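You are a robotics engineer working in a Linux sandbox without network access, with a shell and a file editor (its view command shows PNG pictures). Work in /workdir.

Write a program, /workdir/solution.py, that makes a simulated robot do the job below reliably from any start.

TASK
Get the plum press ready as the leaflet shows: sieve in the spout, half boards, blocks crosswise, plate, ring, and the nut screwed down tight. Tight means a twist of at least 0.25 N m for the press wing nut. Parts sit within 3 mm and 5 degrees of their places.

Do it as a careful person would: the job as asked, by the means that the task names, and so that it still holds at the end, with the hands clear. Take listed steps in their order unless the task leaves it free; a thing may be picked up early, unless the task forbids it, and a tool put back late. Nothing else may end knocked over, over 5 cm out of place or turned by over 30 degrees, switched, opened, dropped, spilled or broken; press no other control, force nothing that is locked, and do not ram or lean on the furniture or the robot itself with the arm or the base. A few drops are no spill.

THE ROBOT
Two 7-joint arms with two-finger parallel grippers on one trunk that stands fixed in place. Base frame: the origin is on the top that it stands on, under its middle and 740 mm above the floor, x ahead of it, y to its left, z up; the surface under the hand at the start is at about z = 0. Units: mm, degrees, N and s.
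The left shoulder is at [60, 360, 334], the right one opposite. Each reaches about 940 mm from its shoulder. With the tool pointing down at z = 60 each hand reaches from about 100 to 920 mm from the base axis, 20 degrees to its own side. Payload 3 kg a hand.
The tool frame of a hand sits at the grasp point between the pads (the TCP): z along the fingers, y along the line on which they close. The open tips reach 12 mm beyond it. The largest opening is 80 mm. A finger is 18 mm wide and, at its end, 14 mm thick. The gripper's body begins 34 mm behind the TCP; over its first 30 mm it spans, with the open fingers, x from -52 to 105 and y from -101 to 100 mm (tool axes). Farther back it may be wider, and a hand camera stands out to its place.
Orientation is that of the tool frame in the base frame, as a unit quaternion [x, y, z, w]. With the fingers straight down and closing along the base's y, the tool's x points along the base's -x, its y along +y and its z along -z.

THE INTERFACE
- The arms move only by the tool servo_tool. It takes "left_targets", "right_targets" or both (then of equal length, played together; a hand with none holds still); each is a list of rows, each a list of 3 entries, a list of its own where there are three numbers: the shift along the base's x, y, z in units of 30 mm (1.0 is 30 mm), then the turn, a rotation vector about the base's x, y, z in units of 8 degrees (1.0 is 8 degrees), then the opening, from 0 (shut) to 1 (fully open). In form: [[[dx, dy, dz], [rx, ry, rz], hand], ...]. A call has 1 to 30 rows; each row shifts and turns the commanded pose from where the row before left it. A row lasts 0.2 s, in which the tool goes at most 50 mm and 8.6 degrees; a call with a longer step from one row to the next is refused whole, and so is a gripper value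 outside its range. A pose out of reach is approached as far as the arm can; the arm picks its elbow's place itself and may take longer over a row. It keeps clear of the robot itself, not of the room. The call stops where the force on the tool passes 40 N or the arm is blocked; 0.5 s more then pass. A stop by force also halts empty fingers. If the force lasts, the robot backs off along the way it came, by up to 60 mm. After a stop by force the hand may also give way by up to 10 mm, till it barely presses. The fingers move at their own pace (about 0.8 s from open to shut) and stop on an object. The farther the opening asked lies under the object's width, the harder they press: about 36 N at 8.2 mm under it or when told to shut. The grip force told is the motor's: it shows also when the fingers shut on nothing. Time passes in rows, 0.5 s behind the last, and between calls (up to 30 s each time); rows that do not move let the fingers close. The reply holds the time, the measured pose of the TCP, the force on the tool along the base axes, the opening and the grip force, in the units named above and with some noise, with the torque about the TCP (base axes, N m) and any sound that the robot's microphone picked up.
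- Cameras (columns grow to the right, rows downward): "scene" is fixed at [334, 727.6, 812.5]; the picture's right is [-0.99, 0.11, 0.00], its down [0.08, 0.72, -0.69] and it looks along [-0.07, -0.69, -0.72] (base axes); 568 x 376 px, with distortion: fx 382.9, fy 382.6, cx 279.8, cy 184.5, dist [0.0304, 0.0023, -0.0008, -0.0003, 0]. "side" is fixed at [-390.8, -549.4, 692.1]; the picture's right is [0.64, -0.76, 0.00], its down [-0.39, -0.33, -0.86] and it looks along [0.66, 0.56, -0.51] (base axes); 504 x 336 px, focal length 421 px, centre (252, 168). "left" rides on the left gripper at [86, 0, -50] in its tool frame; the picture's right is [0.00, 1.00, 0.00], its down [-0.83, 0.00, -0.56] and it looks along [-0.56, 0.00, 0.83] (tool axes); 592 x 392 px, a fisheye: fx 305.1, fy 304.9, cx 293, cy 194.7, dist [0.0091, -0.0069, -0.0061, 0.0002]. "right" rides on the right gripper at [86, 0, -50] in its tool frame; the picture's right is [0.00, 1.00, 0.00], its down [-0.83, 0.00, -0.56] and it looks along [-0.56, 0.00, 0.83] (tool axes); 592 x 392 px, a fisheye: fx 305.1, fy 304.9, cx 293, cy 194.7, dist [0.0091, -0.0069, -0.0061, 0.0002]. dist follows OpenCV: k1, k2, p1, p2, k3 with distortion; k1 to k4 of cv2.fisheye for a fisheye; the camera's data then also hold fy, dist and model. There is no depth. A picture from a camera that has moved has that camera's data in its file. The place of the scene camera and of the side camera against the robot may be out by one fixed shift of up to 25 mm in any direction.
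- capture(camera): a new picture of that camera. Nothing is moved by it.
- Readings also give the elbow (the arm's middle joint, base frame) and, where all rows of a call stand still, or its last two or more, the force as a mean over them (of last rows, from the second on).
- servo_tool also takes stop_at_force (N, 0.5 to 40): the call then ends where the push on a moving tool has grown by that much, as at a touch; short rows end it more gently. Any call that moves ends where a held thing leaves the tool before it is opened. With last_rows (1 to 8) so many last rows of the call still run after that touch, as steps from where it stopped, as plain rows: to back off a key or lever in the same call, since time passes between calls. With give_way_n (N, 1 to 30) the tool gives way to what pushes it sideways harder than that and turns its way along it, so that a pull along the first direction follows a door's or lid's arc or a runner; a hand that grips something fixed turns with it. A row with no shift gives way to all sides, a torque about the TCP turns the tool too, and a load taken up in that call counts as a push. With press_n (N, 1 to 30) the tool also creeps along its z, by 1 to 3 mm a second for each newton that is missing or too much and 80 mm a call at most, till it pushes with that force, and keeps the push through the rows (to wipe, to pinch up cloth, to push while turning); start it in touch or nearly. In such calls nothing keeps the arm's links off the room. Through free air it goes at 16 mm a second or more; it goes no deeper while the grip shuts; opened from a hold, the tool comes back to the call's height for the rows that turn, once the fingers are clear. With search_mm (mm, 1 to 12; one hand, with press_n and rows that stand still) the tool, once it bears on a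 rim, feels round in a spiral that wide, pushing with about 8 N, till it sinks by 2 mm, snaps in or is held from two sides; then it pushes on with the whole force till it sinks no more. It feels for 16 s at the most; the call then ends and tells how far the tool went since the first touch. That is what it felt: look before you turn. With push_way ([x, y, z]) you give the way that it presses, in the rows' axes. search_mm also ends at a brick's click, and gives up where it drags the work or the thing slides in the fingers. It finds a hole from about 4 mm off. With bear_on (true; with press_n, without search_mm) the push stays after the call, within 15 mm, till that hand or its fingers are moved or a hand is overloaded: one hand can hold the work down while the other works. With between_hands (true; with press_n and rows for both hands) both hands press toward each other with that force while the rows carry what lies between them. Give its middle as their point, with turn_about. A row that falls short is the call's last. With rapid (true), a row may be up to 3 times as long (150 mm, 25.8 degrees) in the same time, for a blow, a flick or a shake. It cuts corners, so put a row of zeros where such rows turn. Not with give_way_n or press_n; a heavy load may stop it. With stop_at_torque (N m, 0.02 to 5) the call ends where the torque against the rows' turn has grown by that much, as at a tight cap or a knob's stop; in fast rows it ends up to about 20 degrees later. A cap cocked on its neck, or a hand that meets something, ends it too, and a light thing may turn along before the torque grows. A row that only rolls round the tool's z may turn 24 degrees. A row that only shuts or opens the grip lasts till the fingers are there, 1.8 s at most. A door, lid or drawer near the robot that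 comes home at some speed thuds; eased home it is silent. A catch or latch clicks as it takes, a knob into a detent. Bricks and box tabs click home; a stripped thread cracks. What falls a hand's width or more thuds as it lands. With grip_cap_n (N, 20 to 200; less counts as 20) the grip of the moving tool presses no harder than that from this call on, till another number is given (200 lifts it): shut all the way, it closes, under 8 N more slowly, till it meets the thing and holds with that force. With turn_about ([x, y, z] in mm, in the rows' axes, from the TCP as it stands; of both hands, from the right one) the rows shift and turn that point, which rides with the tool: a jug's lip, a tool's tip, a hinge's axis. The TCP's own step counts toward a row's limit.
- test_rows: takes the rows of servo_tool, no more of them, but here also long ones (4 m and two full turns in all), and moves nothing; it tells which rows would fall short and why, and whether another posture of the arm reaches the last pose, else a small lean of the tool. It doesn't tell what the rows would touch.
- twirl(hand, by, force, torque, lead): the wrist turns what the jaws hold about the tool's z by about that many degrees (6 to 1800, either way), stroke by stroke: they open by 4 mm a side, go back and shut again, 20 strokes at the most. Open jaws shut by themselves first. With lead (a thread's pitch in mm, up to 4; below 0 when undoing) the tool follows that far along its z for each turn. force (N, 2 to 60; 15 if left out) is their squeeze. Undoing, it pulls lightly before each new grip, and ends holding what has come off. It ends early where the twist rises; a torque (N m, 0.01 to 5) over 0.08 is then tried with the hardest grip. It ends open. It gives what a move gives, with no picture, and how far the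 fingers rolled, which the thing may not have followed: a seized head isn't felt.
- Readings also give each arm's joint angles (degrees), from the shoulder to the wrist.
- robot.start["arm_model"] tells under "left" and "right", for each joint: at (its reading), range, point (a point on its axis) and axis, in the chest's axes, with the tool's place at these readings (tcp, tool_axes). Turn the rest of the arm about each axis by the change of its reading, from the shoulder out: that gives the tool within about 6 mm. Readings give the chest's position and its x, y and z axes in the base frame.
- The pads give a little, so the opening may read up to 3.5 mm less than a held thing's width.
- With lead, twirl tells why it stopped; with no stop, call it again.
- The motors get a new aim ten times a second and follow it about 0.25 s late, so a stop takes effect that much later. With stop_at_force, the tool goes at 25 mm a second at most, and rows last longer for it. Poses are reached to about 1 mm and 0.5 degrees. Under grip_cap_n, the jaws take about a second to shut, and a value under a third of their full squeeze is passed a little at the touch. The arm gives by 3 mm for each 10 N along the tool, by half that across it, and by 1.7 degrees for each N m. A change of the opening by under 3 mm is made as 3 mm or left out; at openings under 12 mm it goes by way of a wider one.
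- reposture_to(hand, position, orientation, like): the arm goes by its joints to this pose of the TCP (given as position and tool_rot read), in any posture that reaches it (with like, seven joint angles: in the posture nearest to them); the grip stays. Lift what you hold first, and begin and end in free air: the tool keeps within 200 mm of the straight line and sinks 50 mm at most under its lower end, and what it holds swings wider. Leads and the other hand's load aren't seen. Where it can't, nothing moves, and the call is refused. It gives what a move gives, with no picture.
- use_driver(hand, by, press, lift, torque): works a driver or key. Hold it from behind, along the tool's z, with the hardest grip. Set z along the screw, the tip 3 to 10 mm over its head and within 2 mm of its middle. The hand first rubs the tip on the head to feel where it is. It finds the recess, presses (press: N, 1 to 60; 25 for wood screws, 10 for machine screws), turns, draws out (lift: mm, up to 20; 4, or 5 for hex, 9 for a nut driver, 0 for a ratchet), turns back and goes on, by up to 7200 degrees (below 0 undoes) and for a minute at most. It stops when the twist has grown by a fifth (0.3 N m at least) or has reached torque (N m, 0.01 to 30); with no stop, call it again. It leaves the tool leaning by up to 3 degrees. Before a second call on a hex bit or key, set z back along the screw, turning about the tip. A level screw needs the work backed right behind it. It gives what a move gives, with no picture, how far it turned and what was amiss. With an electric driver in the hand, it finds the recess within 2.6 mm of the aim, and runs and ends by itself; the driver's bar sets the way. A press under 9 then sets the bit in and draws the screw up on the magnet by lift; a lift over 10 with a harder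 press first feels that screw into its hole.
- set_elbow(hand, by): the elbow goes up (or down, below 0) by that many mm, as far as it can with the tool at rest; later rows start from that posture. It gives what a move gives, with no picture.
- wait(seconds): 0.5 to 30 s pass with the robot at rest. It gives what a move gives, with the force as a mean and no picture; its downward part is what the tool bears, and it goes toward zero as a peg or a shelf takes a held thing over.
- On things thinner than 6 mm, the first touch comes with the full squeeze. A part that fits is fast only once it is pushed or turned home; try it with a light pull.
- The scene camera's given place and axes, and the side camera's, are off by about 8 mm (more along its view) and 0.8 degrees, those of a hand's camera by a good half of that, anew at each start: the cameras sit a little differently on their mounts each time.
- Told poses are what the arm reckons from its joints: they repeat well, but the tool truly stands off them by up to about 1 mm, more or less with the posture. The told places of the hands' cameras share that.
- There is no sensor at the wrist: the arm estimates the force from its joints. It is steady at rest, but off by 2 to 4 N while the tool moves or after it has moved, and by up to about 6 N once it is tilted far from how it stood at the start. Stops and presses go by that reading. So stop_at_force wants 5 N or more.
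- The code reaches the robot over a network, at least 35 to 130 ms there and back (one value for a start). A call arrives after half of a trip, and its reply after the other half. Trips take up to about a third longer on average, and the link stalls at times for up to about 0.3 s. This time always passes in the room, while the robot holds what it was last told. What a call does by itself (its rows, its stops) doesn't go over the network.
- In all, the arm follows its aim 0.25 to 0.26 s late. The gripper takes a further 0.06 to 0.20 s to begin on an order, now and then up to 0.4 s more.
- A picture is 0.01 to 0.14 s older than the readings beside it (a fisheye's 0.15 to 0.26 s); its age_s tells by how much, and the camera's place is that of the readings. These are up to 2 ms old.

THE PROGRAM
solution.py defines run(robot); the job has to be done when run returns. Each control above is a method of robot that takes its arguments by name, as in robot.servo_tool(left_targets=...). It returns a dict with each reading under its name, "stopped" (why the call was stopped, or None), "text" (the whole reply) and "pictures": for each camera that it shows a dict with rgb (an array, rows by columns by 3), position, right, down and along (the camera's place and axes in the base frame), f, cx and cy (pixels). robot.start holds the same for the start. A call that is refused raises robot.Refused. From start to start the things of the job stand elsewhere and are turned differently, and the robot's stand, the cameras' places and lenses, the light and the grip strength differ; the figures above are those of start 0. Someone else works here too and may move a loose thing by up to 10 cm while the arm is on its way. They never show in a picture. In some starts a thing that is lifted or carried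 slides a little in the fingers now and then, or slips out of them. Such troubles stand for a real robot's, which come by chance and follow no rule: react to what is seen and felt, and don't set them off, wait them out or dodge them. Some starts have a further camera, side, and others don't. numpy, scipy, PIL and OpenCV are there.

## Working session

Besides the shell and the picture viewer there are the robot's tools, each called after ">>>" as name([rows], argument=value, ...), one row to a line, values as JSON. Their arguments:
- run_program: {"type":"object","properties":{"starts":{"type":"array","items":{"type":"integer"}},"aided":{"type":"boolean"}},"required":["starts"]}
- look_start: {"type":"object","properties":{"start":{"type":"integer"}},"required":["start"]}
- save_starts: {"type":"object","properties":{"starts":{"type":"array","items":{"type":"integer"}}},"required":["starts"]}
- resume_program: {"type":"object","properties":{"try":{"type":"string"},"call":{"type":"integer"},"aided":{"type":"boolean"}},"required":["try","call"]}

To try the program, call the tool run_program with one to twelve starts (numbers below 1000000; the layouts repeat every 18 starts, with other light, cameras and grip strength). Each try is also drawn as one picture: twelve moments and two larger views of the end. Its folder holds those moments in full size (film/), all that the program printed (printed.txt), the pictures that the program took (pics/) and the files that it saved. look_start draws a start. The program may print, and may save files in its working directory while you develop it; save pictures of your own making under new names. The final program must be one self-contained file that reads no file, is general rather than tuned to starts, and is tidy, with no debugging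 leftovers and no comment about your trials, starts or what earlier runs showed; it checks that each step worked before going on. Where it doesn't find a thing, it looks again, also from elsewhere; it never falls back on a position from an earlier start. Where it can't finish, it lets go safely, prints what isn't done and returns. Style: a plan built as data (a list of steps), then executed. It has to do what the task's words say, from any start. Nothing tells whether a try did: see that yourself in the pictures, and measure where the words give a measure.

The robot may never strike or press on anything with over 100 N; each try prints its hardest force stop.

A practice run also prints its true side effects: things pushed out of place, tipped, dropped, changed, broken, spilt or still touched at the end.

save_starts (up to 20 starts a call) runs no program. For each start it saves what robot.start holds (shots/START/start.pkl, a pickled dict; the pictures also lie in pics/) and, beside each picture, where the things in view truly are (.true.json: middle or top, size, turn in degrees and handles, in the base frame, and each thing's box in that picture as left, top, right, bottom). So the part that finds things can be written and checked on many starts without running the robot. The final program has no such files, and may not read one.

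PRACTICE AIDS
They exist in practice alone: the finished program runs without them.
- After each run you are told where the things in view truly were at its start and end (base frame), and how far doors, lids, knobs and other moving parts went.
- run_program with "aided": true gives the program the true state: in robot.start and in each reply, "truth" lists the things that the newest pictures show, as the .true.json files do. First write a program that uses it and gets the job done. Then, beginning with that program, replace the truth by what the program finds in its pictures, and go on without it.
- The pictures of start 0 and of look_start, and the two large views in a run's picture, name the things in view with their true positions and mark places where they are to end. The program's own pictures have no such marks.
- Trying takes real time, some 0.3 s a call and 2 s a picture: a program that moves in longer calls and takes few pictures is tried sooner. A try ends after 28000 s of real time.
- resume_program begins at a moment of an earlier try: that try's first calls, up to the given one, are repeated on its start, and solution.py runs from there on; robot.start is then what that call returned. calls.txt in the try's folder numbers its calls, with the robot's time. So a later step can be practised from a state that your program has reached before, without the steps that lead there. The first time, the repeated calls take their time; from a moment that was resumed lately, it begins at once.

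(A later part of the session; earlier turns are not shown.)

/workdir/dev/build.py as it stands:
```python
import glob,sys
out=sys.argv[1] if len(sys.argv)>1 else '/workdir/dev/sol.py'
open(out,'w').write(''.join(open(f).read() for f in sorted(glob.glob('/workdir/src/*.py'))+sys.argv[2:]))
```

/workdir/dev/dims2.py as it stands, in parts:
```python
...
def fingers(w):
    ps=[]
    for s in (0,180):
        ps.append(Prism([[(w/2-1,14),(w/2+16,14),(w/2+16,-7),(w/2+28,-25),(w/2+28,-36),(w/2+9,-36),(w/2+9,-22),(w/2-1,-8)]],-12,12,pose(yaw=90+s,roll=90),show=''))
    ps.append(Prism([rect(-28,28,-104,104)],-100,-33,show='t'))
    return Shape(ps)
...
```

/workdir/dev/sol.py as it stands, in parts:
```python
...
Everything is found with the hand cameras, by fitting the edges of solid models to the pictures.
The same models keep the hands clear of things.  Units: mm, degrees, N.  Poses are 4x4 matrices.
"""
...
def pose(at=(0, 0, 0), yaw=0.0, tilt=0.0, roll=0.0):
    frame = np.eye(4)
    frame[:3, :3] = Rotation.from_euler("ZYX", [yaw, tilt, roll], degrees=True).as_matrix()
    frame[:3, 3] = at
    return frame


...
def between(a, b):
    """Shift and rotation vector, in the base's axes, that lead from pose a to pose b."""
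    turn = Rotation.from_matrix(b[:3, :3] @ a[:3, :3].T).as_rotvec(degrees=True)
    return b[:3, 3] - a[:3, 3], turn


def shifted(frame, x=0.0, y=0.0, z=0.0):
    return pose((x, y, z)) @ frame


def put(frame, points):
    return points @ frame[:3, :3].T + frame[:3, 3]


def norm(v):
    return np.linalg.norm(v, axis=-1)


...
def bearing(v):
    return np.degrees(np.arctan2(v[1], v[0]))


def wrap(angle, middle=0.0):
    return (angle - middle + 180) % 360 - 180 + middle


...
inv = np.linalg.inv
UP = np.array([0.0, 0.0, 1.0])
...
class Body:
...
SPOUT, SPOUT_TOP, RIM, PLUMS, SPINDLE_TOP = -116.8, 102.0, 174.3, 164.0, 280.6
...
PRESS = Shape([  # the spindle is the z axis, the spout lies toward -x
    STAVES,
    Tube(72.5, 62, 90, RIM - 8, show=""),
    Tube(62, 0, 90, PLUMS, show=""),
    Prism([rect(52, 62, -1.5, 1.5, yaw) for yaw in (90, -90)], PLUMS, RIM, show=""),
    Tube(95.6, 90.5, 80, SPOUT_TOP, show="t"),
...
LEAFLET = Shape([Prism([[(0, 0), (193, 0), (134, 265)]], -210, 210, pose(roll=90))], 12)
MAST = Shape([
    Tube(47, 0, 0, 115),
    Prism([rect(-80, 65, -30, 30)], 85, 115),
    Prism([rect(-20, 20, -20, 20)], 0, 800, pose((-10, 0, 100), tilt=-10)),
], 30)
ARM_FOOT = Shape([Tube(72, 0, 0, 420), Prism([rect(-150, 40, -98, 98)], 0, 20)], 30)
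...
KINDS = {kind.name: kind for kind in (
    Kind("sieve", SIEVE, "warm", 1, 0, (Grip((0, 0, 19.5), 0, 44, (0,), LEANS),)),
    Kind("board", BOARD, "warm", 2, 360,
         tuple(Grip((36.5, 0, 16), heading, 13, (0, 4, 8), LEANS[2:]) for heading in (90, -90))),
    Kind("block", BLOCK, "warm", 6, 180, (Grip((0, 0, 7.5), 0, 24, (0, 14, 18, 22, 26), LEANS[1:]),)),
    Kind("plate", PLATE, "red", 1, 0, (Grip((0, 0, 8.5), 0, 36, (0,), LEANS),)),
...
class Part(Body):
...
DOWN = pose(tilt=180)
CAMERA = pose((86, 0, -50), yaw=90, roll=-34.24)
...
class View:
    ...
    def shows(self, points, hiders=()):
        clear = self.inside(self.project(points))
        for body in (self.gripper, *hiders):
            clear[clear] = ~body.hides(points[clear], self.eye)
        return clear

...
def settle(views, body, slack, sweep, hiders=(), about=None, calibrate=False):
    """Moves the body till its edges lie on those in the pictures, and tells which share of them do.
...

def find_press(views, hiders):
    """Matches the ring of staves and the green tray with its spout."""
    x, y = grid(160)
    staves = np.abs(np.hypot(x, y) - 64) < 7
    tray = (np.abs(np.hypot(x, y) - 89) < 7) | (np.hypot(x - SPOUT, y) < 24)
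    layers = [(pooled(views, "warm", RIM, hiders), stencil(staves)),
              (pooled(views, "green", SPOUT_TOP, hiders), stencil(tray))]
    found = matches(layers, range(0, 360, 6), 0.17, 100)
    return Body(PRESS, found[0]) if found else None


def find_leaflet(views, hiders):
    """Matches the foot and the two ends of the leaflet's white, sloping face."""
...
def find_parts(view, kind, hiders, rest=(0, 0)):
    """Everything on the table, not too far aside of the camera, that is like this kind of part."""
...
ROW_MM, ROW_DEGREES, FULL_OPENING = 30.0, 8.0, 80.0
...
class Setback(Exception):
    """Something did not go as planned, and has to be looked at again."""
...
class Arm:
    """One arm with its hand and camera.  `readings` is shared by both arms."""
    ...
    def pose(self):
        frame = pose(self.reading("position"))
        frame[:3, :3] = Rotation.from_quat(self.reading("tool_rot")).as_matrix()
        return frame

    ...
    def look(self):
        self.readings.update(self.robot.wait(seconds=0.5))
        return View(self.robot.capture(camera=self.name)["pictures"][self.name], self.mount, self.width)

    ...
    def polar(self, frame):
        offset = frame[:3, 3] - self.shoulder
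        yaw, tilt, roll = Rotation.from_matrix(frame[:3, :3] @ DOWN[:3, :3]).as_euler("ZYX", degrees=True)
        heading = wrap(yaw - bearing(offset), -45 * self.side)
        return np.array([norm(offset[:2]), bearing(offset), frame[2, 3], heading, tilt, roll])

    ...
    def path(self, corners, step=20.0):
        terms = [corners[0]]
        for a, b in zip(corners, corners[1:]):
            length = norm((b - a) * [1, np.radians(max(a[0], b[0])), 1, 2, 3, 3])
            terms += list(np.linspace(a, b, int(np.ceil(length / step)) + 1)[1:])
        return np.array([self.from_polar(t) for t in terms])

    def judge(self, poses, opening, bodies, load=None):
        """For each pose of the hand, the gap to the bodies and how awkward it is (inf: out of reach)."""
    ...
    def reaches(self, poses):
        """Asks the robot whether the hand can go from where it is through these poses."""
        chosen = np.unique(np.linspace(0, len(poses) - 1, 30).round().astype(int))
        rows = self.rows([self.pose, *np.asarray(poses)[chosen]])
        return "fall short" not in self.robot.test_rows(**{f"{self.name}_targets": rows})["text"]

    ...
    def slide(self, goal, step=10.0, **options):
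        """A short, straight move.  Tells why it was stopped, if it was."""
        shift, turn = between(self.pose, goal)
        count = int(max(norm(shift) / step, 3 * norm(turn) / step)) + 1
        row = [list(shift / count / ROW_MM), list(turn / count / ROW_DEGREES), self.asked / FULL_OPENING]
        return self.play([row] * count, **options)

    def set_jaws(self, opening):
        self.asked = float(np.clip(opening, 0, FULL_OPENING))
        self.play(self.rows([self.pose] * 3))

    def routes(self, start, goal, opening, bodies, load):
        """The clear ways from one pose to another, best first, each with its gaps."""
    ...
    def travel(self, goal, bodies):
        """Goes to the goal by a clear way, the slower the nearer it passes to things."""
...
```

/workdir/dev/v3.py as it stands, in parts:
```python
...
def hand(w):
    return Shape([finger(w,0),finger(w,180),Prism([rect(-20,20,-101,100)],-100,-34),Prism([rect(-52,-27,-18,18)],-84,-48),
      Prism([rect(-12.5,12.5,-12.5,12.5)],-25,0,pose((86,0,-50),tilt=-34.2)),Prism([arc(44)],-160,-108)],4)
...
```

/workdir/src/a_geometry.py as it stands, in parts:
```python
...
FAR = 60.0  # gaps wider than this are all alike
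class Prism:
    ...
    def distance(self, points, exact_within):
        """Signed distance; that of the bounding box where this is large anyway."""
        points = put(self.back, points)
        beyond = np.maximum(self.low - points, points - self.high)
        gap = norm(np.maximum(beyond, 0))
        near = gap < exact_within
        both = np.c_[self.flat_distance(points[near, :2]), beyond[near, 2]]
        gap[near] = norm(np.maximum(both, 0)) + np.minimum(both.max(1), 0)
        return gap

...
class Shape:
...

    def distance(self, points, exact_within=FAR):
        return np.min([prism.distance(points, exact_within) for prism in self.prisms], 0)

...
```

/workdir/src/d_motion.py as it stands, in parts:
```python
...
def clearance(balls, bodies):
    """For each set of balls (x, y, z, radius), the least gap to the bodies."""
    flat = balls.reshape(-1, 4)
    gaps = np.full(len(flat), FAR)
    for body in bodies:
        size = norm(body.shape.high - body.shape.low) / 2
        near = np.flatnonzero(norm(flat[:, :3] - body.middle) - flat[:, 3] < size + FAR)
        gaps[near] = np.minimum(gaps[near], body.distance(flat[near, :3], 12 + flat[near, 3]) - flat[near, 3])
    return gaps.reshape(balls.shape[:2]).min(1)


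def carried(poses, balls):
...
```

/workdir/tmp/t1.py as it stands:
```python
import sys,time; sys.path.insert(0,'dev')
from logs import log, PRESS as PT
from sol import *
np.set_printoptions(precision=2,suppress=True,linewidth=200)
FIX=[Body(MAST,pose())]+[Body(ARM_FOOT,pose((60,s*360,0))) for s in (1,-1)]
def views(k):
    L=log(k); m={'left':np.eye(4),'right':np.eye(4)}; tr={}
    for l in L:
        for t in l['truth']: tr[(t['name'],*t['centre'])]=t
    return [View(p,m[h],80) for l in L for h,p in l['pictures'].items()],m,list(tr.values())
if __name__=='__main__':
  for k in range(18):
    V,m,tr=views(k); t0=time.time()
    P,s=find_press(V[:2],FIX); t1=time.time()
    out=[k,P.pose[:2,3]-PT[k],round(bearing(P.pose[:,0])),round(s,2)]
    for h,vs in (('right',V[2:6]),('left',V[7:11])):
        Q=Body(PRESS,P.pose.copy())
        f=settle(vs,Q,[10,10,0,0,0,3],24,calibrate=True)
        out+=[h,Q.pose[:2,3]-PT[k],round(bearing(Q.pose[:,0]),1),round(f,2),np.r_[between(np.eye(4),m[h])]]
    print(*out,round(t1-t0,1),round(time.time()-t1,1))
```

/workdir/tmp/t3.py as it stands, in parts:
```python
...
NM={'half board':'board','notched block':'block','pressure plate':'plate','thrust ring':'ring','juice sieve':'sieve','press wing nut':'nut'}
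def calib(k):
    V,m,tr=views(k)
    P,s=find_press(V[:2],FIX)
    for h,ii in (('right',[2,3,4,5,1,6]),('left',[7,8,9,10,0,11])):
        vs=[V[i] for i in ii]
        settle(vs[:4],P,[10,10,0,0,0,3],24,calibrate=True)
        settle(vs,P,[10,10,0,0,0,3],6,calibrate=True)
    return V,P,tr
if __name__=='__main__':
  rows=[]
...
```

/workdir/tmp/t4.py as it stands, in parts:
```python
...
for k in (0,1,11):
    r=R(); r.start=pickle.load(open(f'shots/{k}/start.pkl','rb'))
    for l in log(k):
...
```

```bash
cd /workdir; cat > src/e_task.py <<'E'
# ---------------------------------------------------------------- the job

HOVER = 45.0  # height over a grasp from which the hand looks at it
ROOM_TO_TAKE, ROOM_TO_LEAVE = 16.0, 7.0  # how much wider than the part the jaws open
DETOUR = 20.0  # the cost of setting a part down to take it anew
TWIST, PITCH = 0.4, 2.0  # N m to which the nut is tightened; mm it sinks in a turn
ATTEMPTS = 8


@dataclass(frozen=True)
class Step:
    """One step of the leaflet.  `at` and `yaw` are the part's place in the frame of the press;
    on the way there, the hand halts and aims with the part's foot at each of the `halts`."""
    title: str
    action: str
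    kind: str = ""
    at: tuple = (0, 0, 0)
    yaw: float = 0.0
    halts: tuple = ()


@dataclass
class Grasp:
    arm: Arm
    part: Part
    hold: np.ndarray  # the tool in the frame of the part
    width: float
    opening: float
    cost: float


def turns(kind):
    """The turns that leave a part looking the same."""
    return [pose(yaw=yaw) for yaw in range(0, 360, kind.period or 15)]


def holds(kind):
    """Tool poses in the frame of the part, each with its grip and its cost."""
    for grip in kind.grips:
        for along, tilt in product(grip.alongs, grip.tilts):
            tool = pose(tilt=tilt) @ DOWN
            tool[:3, 3] = [along, 0, 0] - put(tool, np.array([-9.0 * (tilt > 0), 0, 12]))
            yield pose(grip.spot, grip.heading) @ tool, grip, 0.02 * tilt + 0.03 * along


def cost_of(arm, poses, opening, bodies):
    gap, strain = arm.judge(poses, opening, bodies)
    return np.where(gap > 0.8, strain + 8 / np.maximum(gap, 0.8), np.inf)


def error_of(part, goal):
    """How far the part is from the goal, in mm and in degrees."""
    off = inv(goal) @ part.pose
    lean = np.degrees(np.arccos(min(off[2, 2], 1)))
    period = part.kind.period
    spin = abs(wrap(bearing(off[:, 0]) * 360 / period) * period / 360) if period else 0
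    return norm(put(off, part.shape.middle * (UP if period < 360 else 1)) - part.shape.middle), np.hypot(lean, spin)


class Job:
    def __init__(self, robot):
        self.robot = robot
        readings = dict(robot.start)
        self.arms = [Arm(robot, readings, name) for name in ("left", "right")]
        self.fixed = [Body(MAST, pose())] + [Body(ARM_FOOT, pose(arm.shoulder * [1, 1, 0])) for arm in self.arms]
        self.press = self.leaflet = self.active = None
        self.loose, self.placed = [], []

    def bodies(self, *without):
        known = [*self.fixed, self.press, self.leaflet, *self.loose, *self.placed]
        return [body for body in known if body and body not in without]

    def hiders(self, *without):
        loads = [Body(arm.load.shape, arm.pose @ arm.load.pose) for arm in self.arms
                 if arm.load and arm.load not in without]
        return self.bodies(*without) + loads

    # ---- moving

    def park(self, arm):
        y = self.press.pose[1, 3] + 430 * arm.side if self.press else arm.shoulder[1]
        arm.travel(pose((330, y, 400), tilt=25) @ DOWN, self.bodies())

    def move(self, arm, goal):
        """Moves one arm while the other keeps out of the way."""
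        if self.active not in (None, arm):
            self.park(self.active)
        self.active = arm
        arm.travel(goal, self.bodies())

    def look_at(self, arm, point, distance, yaw=0.0, tilt=34.0):
        camera = pose(point, yaw, tilt) @ DOWN @ pose(-CAMERA[:3, 3]) @ CAMERA @ pose((0, 0, -distance))
        self.move(arm, camera @ inv(CAMERA))
        return arm.look()

    # ---- finding things

    def find_press(self, step):
        """Finds the press and the leaflet, and learns on the press how each camera sits on its hand."""
        views = []
        for x, y in ((330, 280), (450, 200), (300, 450)):
            for arm in self.arms:
                self.active = None
                views.append(self.look_at(arm, (x, y * arm.side, 0), 480))
            self.press = find_press(views, self.fixed)
            if self.press:
                break
        else:
            raise Setback("the press is not to be seen")
        self.active = self.arms[0]
        for arm in self.arms[::-1]:
            middle = put(self.press.pose, RIM * UP)
            ahead = bearing(middle - arm.shoulder)
            close = [self.look_at(arm, middle, distance, ahead + arm.side * heading, tilt) for heading, tilt, distance
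                     in ((70, 34, 260), (70, 10, 330), (-70, 34, 260), (-70, 5, 270))]
            settle(close, self.press, [10, 10, 0, 0, 0, 3], 24, calibrate=True)
            close.append(self.look_at(arm, (middle[0] + 10, middle[1] + 240 * arm.side, 0), 440))
            if settle(close, self.press, [10, 10, 0, 0, 0, 3], 6, calibrate=True) < 0.55:
                raise Setback("what was found is not the press")
            views += close
        self.leaflet = find_leaflet(views, self.bodies(self.leaflet))
        for view in (views[-6], views[-1]):
            self.take_stock(view)

    def missing(self):
        known = self.loose + self.placed + [arm.load for arm in self.arms if arm.load]
        return [kind for kind in KINDS.values() if sum(part.kind is kind for part in known) < kind.count]

    def take_stock(self, view):
        """Adds the missing parts that this picture shows."""
        found = [part for kind in self.missing() for part in find_parts(view, kind, self.hiders())]
        for part in sorted(found, key=lambda part: -part.fit):
            points = put(part.pose, part.shape.points)
            if part.kind in self.missing() and all(other.distance(points).min() > -3 for other in self.bodies()) \
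                    and all(norm(other.middle - part.middle) > 20 for other in self.loose):
                self.loose.append(part)

    def search(self, near=None):
        """Looks over the table from more and more places till no part is missing."""
        x, y, _ = self.press.pose[:3, 3]
        spots = [(x + dx, y + side * dy) for dx, dy in ((10, 240), (150, 200), (-90, 150), (60, 400), (170, 40))
                 for side in (1, -1)]
        if near is not None:
            spots.sort(key=lambda spot: norm(spot - near[:2]))
        for spot in spots:
            if not self.missing():
                return
            try:
                self.take_stock(self.look_at(self.arms[int(spot[1] < y)], (*spot, 0), 440))
            except Setback:
                continue

    def press_in(self, view):
        """The press as it stands in this picture, which cancels the arm's own errors."""
        press = Body(PRESS, self.press.pose)
        fit = settle([view], press, [2, 2, 1, 0, 0, 0.5], 6, self.hiders(self.press))
        return press.pose if fit > 0.4 else self.press.pose

    def see_load(self, arm, view):
        """Finds how the part lies between the fingers."""
        tool, load = arm.pose, arm.load
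        best = None
        for shift, tilt in ((0, 0), (0, 12), (0, -12), (8, 0), (-8, 0), (0, 25), (0, -25)):
            guess = Part(load.shape, tool @ pose((shift, 0, 0), tilt=tilt) @ load.pose, load.kind)
            guess.fit = settle([view], guess, [6, 1, 6, 2, 10, 2], 18, about=tool)
            best = guess if best is None or guess.fit > best.fit else best
            if best.fit > 0.7:
                break
        if best.fit < 0.45:
            raise Setback(f"the {load.kind.name} is not to be seen in the hand")
        load.pose, load.fit = inv(tool) @ best.pose, best.fit

    # ---- taking a part

    def choose(self, kind, goal):
        """The best grasp on a loose part of this kind, if possible one that can also put it at the goal."""
        options = list(holds(kind))
        spins = turns(kind)
        grasps = []
        for arm, skew in [(arm, skew) for skew in (0, 15, -15, 30, -30) for arm in self.arms]:
            if skew and (grasps or not kind.period):
                break
            width = options[0][1].width
            placing = cost_of(arm, [goal @ spin @ hold for hold, _, _ in options for spin in spins],
                              width + ROOM_TO_LEAVE, self.bodies()).reshape(len(options), -1).min(1)
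            costs = np.minimum(placing, DETOUR) + [cost for _, _, cost in options] + 0.5 * (arm is not self.active)
            opening = min(width + ROOM_TO_TAKE + 0.6 * abs(skew), FULL_OPENING)
            for part in self.loose:
                if part.kind is kind:
                    tools = [spin @ hold for hold, _, _ in options for spin in spins]
                    tools = [pose(tool[:3, 3], skew) @ pose(-tool[:3, 3]) @ tool for tool in tools]
                    total = cost_of(arm, part.pose @ tools, opening, self.bodies(part)) + np.repeat(costs, len(spins))
                    grasps += [Grasp(arm, part, tools[i], width, opening, total[i])
                               for i in np.argsort(total)[:6] if np.isfinite(total[i])]
        return sorted(grasps, key=lambda grasp: grasp.cost)

    def take(self, kind, goal):
        if not any(part.kind is kind for part in self.loose):
            self.search()
        for grasp in self.choose(kind, goal)[:12]:
            arm, part = grasp.arm, grasp.part
            tool = part.pose @ grasp.hold
            hover = shifted(tool, z=HOVER)
            ways = arm.routes(arm.pose, hover, grasp.opening, self.bodies(), None)
            if ways and arm.reaches([*ways[0][0], tool, tool]):
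                break
        else:
            raise Setback(f"no {kind.name} is within reach")
        self.move(arm, hover)
        arm.set_jaws(grasp.opening)

        view = arm.look()
        if settle([view], part, [6, 6, 1, 0, 0, 6 * (kind.period > 0)], 15, self.hiders(part)) < 0.55:
            self.loose.remove(part)
            self.search(part.middle)
            raise Setback(f"the {kind.name} is not where it was")
        tool = part.pose @ grasp.hold
        arm.slide(shifted(tool, z=30))
        stopped = arm.slide(tool, 5, stop_at_force=8)
        if not stopped:
            arm.set_jaws(0)
        self.loose.remove(part)
        if stopped or not -4.5 < arm.width - grasp.width < 2:
            arm.set_jaws(grasp.opening)
            arm.slide(hover)
            self.search(part.middle)
            raise Setback(f"the {kind.name} was not caught")
        in_hand = inv(arm.pose) @ part.pose
        square = pose(yaw=0)
        arm.load, arm.grip_width = Part(kind.shape, square @ in_hand, kind), arm.width
        arm.slide(hover)
        self.check_hold(arm)
        self.see_load(arm, arm.look())
        return arm

    def check_hold(self, arm):
        if arm.width < arm.grip_width - 5:
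            name, arm.load = arm.load.kind.name, None
            self.search(arm.pose[:3, 3])
            raise Setback(f"the {name} slipped out of the hand")

    # ---- putting it in its place

    def let_go(self, arm):
        part, arm.load = Part(arm.load.shape, arm.pose @ arm.load.pose, arm.load.kind), None
        arm.set_jaws(arm.width + ROOM_TO_LEAVE + 1)
        arm.slide(shifted(arm.pose, z=HOVER), 8)
        return part

    def set_aside(self, arm):
        """Puts the part down on a free spot where it can be taken at ease."""
        load, bodies = arm.load, self.bodies()
        lying = inv(pose(yaw=bearing((inv(load.pose) @ DOWN)[:, 0])))
        places = [pose(put(pose(arm.shoulder * [1, 1, 0], azimuth), np.array([radius, 0, 0])), azimuth + heading) @ lying
                  for radius in range(240, 441, 25) for azimuth in range(-60, 61, 6) for heading in (-40, -20, 0, 20, 40)]
        places = [place for place in places if np.all(np.abs(place[:2, 3] - self.press.pose[:2, 3]) < (200, 420))]
        tools = np.array(places) @ inv(load.pose)
        gap, strain = arm.judge(tools, arm.width + ROOM_TO_TAKE, bodies, load)
        best = np.argmin(strain + 100 / np.maximum(gap, 0.1))
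        if gap[best] < 8 or not np.isfinite(strain[best]):
            raise Setback("there is no free spot on the table")
        self.move(arm, shifted(tools[best], z=HOVER))
        self.check_hold(arm)
        self.see_load(arm, arm.look())
        tool = places[best] @ inv(load.pose)
        arm.slide(shifted(tool, z=15))
        arm.slide(shifted(tool, z=-1), 3, stop_at_force=7)
        self.loose.append(self.let_go(arm))

    def deliver(self, arm, step):
        """Brings the held part to its place.  Tells whether that can be done with this grasp."""
        load = arm.load
        places = [pose(step.at, step.yaw) @ spin for spin in turns(load.kind)]
        tools = self.press.pose @ places @ inv(load.pose)
        costs = cost_of(arm, tools, arm.width + ROOM_TO_LEAVE, self.bodies())
        if not np.isfinite(costs.min()):
            return False
        place, press = places[costs.argmin()], self.press.pose

        def aim(height):
            return press @ shifted(place, z=height - step.at[2]) @ inv(load.pose)

        self.move(arm, aim(step.halts[0]))
        for height in step.halts:
            for attempt in range(4):
                if attempt or height != step.halts[0]:
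                    if arm.slide(aim(height), 5, stop_at_force=8):
                        arm.slide(shifted(arm.pose, z=20))
                        raise Setback(f"the {step.kind} met something on its way")
                self.check_hold(arm)
                view = arm.look()
                self.see_load(arm, view)
                press = self.press_in(view)
                shift, turn = between(arm.pose, aim(height))
                if norm(shift[:2]) < 0.8 and norm(turn) < 1.5:
                    break
        arm.slide(aim(step.halts[-1] - 2), 3)
        arm.slide(aim(step.at[2] - 1), 2.5, stop_at_force=7)
        if arm.pose[2, 3] > aim(step.at[2] + 2.5)[2, 3]:
            arm.slide(aim(step.halts[-1]), 5)
            raise Setback(f"the {step.kind} did not go in")
        return True

    def fit_part(self, step):
        kind, place = KINDS[step.kind], pose(step.at, step.yaw)
        arm = next((arm for arm in self.arms if arm.load), None) or self.take(kind, self.press.pose @ place)
        if not self.deliver(arm, step):
            self.set_aside(arm)
            raise Setback(f"the {kind.name} has to be taken another way")
        part = self.let_go(arm)
        view = arm.look()
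        part.fit = settle([view], part, [3, 3, 1.5, 2, 2, 3 * (kind.period > 0)], 10, self.hiders())
        self.placed.append(part)
        distance, angle = error_of(part, self.press_in(view) @ place)
        if part.fit < 0.3 or distance > 2.5 or angle > 4:
            self.loose.append(self.placed.pop())
            raise Setback(f"the {kind.name} lies {distance:.1f} mm and {angle:.1f} degrees off")

    def tighten(self, step):
        pass

    def clear(self, step):
        self.park(self.active)


ABOVE = SPINDLE_TOP + 14
PLAN = [
    Step("find the press and its parts", "find_press"),
    Step("sieve in the spout", "fit_part", "sieve", (SPOUT, 0, SPOUT_TOP - 18), 0, (SPOUT_TOP + 14,)),
    *[Step(f"{which} half board", "fit_part", "board", (0, 0, PLUMS), yaw, (ABOVE, RIM + 10))
      for which, yaw in (("far", 0), ("near", 180))],
    *[Step(f"layer {layer + 1}, block {number + 1}", "fit_part", "block",
           (0, side, z) if yaw == 0 else (side, 0, z), yaw, (ABOVE, z + 22))
      for layer, (z, yaw) in enumerate(((178, 0), (195, 90), (212, 0)))
      for number, side in enumerate((-32, 32) if yaw == 0 else (32, -32))],
    Step("plate", "fit_part", "plate", (0, 0, 234), 0, (ABOVE,)),
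    Step("ring", "fit_part", "ring", (0, 0, 255), 0, (ABOVE,)),
    Step("nut on the spindle", "fit_part", "nut", (0, 0, 275), 0, (ABOVE,)),
    Step("nut screwed down tight", "tighten"),
    Step("hands clear", "clear"),
]


def run(robot):
    job = Job(robot)
    for number, step in enumerate(PLAN):
        for _ in range(ATTEMPTS):
            try:
                getattr(job, step.action)(step)
                break
            except (Setback, robot.Refused) as setback:
                print(f"{step.title}: {setback}")
        else:
            print("Not done:", "; ".join(later.title for later in PLAN[number:]))
            return
    print("The press is ready.")
E
python dev/build.py; cat > tmp/t5.py <<'E'
from t3 import *
import sol
class R: pass
def job(k):
    r=R(); r.start=pickle.load(open(f'shots/{k}/start.pkl','rb'))
    V,P,tr=calib(k); J=Job(r); J.press=P
    J.leaflet=find_leaflet(V,J.bodies())
    J.take_stock(V[6]); J.take_stock(V[11])
    m=[x.name for x in J.missing()]
    for v in V:
        if J.missing(): J.take_stock(v)
    lt=[t for t in tr if 'leaf' in t['name']][0]
    e=[min(norm(p.middle[:2]-t['centre'][:2]) for t in tr if NM.get(t['name'])==p.kind.name) for p in J.loose]
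    print(k,'missing',m,[x.name for x in J.missing()],'maxerr',np.round(max(e),1),'leaflet',J.leaflet and (put(J.leaflet.pose,np.array([96.5,0,0]))[:2]-lt['centre'][:2]),flush=True)
    return P.pose,J.leaflet and J.leaflet.pose,[(p.kind.name,p.pose) for p in J.loose]
if __name__=='__main__':
    pickle.dump([job(k) for k in range(18)],open('tmp/worlds.pkl','wb'))
E
time python tmp/t5.py
```

```text
Traceback (most recent call last):
  File "/workdir/tmp/t5.py", line 17, in <module>
    pickle.dump([job(k) for k in range(18)],open('tmp/worlds.pkl','wb'))
                 ~~~^^^
  File "/workdir/tmp/t5.py", line 6, in job
    V,P,tr=calib(k); J=Job(r); J.press=P
           ~~~~~^^^
  File "/workdir/tmp/t3.py", line 6, in calib
    P,s=find_press(V[:2],FIX)
    ^^^
TypeError: cannot unpack non-iterable Body object

real	0m1.954s
user	0m1.983s
sys	0m0.131s
```

```bash
cd /workdir; sed -i 's/P,s=find_press/P=find_press/' tmp/t3.py; python - <<'E'
s=open('src/a_geometry.py').read()
s=s.replace('''        near = gap < exact_within
        gap[near] = self.shape.distance(points[near], exact_within)
''','''        near = gap < FAR + radius
        gap[near] = self.shape.distance(points[near], 12 + np.broadcast_to(radius, len(points))[near])
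''').replace('''    def distance(self, points, exact_within=FAR):
        points = put(inv(self.pose), points)''','''    def distance(self, points, radius=0.0):
        """The gaps between balls of this radius and the body; the wider ones are told short."""
        points = put(inv(self.pose), points)''').replace('''[near])
        return gap
''','''[near])
        return gap - radius
''')
open('src/a_geometry.py','w').write(s)
s=open('src/d_motion.py').read()
s=s.replace("body.distance(flat[near, :3], 12 + flat[near, 3]) - flat[near, 3])","body.distance(flat[near, :3], flat[near, 3]))")
open('src/d_motion.py','w').write(s)
s=open('src/a_geometry.py').read()
s=s.replace("12 + np.broadcast","30 + np.broadcast")
open('src/a_geometry.py','w').write(s)
E
python dev/build.py; time python tmp/t5.py
```

```text
0 missing [] [] maxerr 2.2 leaflet [ 1.73 -1.24]
1 missing [] [] maxerr 2.8 leaflet [ 2.26 -0.05]
2 missing [] [] maxerr 2.9 leaflet [2.23 1.44]
3 missing [] [] maxerr 3.4 leaflet [3.86 1.48]
4 missing [] [] maxerr 2.1 leaflet [ 1.09 -0.05]
5 missing [] [] maxerr 3.9 leaflet [1.64 1.61]
6 missing ['nut'] [] maxerr 3.3 leaflet [2.84 0.94]
7 missing ['block', 'nut'] [] maxerr 1.8 leaflet [ 2.32 -0.37]
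8 missing [] [] maxerr 1.8 leaflet [ 2.67 -0.23]
9 missing [] [] maxerr 1.7 leaflet [2.38 1.16]
10 missing [] [] maxerr 2.4 leaflet [2.93 0.98]
11 missing [] [] maxerr 1.5 leaflet [ 2.06 -0.34]
12 missing [] [] maxerr 2.8 leaflet [ 4.87 -0.39]
13 missing [] [] maxerr 2.9 leaflet [2.7  1.21]
14 missing [] [] maxerr 2.1 leaflet [1.25 0.46]
15 missing [] [] maxerr 2.6 leaflet [2.88 2.07]
16 missing [] [] maxerr 4.1 leaflet [1.6  0.33]
17 missing ['block'] [] maxerr 3.4 leaflet [ 2.97 -0.6 ]
real	2m32.161s
user	2m39.399s
sys	0m1.691s
```

```bash
cd /workdir; cat > dev/dry.py <<'E'
import sys,time,pickle; sys.path.insert(0,'/workdir/dev')
import sol; from sol import *
np.set_printoptions(precision=1,suppress=True,linewidth=200)
class Fake:
    class Refused(Exception): pass
    def __init__(s,k):
        s.start=pickle.load(open(f'/workdir/shots/{k}/start.pkl','rb')); s.now=dict(s.start); s.t=0; s.w={}
    def wait(s,seconds): s.t+=seconds; return s.now
    def test_rows(s,**k): return {'text':'ok'}
    def servo_tool(s,**k):
        for h in ('left','right'):
            for d,r,o in k.get(h+'_targets',[]):
                assert norm(np.array(d))*30<=50 and norm(np.array(r))*8<=8.6,(d,r)
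                s.now[h+'_position']=np.array(s.now[h+'_position'])+np.array(d)*30
                s.now[h+'_tool_rot']=(Rotation.from_rotvec(np.array(r)*8,degrees=True)*Rotation.from_quat(s.now[h+'_tool_rot'])).as_quat()
                s.now[h+'_width']=o*80 if o else s.w.get('w',0)-1; s.t+=.2
        s.t+=.5
        return s.now
sol.settle=lambda *a,**k:1.0
Arm.look=lambda s:None
def main(k):
    W=pickle.load(open('/workdir/tmp/worlds.pkl','rb'))[k]
    r=Fake(k); J=Job(r); J.press=Body(PRESS,W[0]); J.leaflet=Body(LEAFLET,W[1]); J.loose=[Part(KINDS[n].shape,p,KINDS[n]) for n,p in W[2]]
    J.park(J.arms[0]); J.park(J.arms[1]); J.active=J.arms[1]
    out=[]
    oc=J.choose
    def choose(*a):
        g=oc(*a)
        if g: r.w['w']=g[0].width; t=g[0].arm.polar(g[0].part.pose@g[0].hold); out.append(f"{g[0].part.kind.name[:3]}:{g[0].arm.name[0]} c{g[0].cost:.0f} r{t[0]:.0f} h{t[3]:.0f} t{t[4]:.0f}")
        return g
    J.choose=choose; t0=time.time()
    for st in PLAN[1:]:
        for _ in range(3):
            try: getattr(J,st.action)(st); break
            except Setback as e: out.append('!!'+str(e))
        else: break
    print(k,round(r.t),round(time.time()-t0),' | '.join(out),flush=True)
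for k in sys.argv[1:]: main(int(k))
E
export OMP_NUM_THREADS=1 OPENBLAS_NUM_THREADS=1; (python dev/dry.py 0 1 2 3 4 5 6 7 8 > tmp/d1.txt 2>&1 & python dev/dry.py 9 10 11 12 13 14 15 16 17 > tmp/d2.txt 2>&1; wait); cat tmp/d1.txt tmp/d2.txt
```

```text
0 13 2 sie:r c5 r280 h-64 t38 | !!the right arm has no clear way | !!the right arm has no clear way | !!the right arm has no clear way
1 89 6 sie:r c6 r628 h-33 t38 | boa:l c5 r379 h-7 t45 | boa:l c7 r529 h-46 t45 | blo:l c7 r364 h-19 t20 | !!the left arm has no clear way | blo:l c7 r364 h-19 t20 | !!the left arm has no clear way | blo:l c7 r364 h-19 t20 | !!the left arm has no clear way
2 14 2 sie:r c5 r470 h-14 t38 | !!the right arm has no clear way | !!the right arm has no clear way | !!the right arm has no clear way
3 46 2 sie:r c5 r420 h4 t30 | boa:l c6 r634 h-52 t45 | !!the left arm has no clear way | !!the left arm has no clear way | !!the left arm has no clear way
4 351 12 sie:r c5 r468 h13 t30 | boa:l c5 r495 h-56 t38 | boa:r c7 r412 h-132 t45 | blo:l c7 r388 h21 t20 | blo:l c7 r223 h11 t38 | blo:l c5 r249 h-36 t38 | blo:l c6 r413 h14 t30 | blo:l c7 r270 h54 t45 | blo:l c31 r507 h46 t20 | !!the block has to be taken another way | blo:l c5 r338 h19 t30 | pla:l c3 r657 h-29 t-0 | rin:r c4 r373 h7 t20 | nut:r c2 r528 h7 t10
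5 78 3 sie:r c5 r370 h-41 t30 | boa:l c5 r511 h-13 t38 | boa:r c5 r311 h-121 t38 | !!the right arm has no clear way | !!the right arm has no clear way | !!the right arm has no clear way
6 357 12 sie:r c5 r334 h-6 t38 | boa:l c4 r399 h-33 t38 | boa:r c7 r437 h-113 t45 | blo:l c7 r360 h-12 t20 | blo:l c7 r389 h-11 t20 | blo:l c5 r273 h-60 t30 | blo:l c5 r207 h-10 t45 | blo:r c9 r768 h92 t45 | !!the block has to be taken another way | blo:r c5 r339 h0 t30 | blo:l c7 r195 h55 t45 | pla:l c2 r516 h-8 t10 | rin:l c4 r566 h-5 t10 | nut:l c2 r559 h-31 t10
7 372 14 sie:r c5 r433 h17 t30 | boa:l c4 r349 h16 t45 | boa:l c7 r529 h-56 t38 | blo:l c7 r366 h-2 t20 | blo:l c6 r349 h-3 t20 | blo:l c7 r194 h-12 t45 | blo:r c23 r731 h93 t10 | !!the block has to be taken another way | blo:r c5 r464 h0 t30 | blo:l c6 r382 h24 t30 | blo:r c27 r623 h102 t10 | pla:r c3 r217 h-22 t45 | rin:r c4 r319 h1 t30 | nut:l c3 r559 h23 t10
8 91 4 sie:r c5 r492 h-3 t38 | boa:r c5 r201 h38 t38 | boa:l c14 r647 h-49 t38 | !!the board has to be taken another way | boa:l c14 r845 h-138 t38 | !!the left arm has no clear way | !!the left arm has no clear way
9 115 8 sie:r c5 r322 h-88 t38 | boa:r c5 r174 h-2 t38 | boa:r c6 r265 h-127 t45 | !!the board has to be taken another way | boa:l c21 r220 h32 t45 | !!the board has to be taken another way | boa:l c21 r220 h32 t45 | !!the board has to be taken another way
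10 79 3 sie:r c5 r410 h-7 t38 | boa:l c5 r534 h-11 t38 | boa:r c5 r296 h-114 t45 | !!the right arm has no clear way | !!the right arm has no clear way | !!the right arm has no clear way
11 12 2 sie:r c6 r314 h-9 t45 | !!the right arm has no clear way | !!the right arm has no clear way | !!the right arm has no clear way
12 98 7 sie:r c5 r422 h42 t38 | boa:r c6 r166 h53 t45 | boa:r c21 r257 h39 t30 | !!the board has to be taken another way | boa:r c21 r266 h8 t30 | !!the board has to be taken another way | boa:r c21 r266 h8 t30 | !!the board has to be taken another way
13 120 6 sie:r c5 r459 h-3 t38 | boa:r c6 r338 h-89 t38 | boa:l c22 r609 h-14 t20 | !!the board has to be taken another way | boa:l c21 r338 h-6 t20 | !!the board has to be taken another way | boa:l c21 r338 h-6 t20 | !!the board has to be taken another way
14 185 7 sie:r c6 r522 h-25 t30 | boa:l c5 r437 h-57 t38 | boa:r c7 r416 h-130 t45 | blo:l c7 r345 h-34 t20 | blo:l c7 r427 h-7 t20 | blo:l c6 r194 h-17 t45 | blo:l c6 r456 h45 t30 | !!the left arm has no clear way | !!the left arm has no clear way | !!the left arm has no clear way
15 13 2 sie:r c5 r426 h2 t38 | !!the right arm has no clear way | !!the right arm has no clear way | !!the right arm has no clear way
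16 13 2 sie:r c5 r360 h-36 t38 | !!the right arm has no clear way | !!the right arm has no clear way | !!the right arm has no clear way
17 116 7 sie:r c5 r518 h-11 t38 | boa:l c6 r653 h-41 t38 | boa:r c5 r323 h-129 t38 | !!the board has to be taken another way | boa:l c21 r303 h14 t30 | !!the board has to be taken another way | boa:l c21 r303 h14 t30 | !!the board has to be taken another way
```

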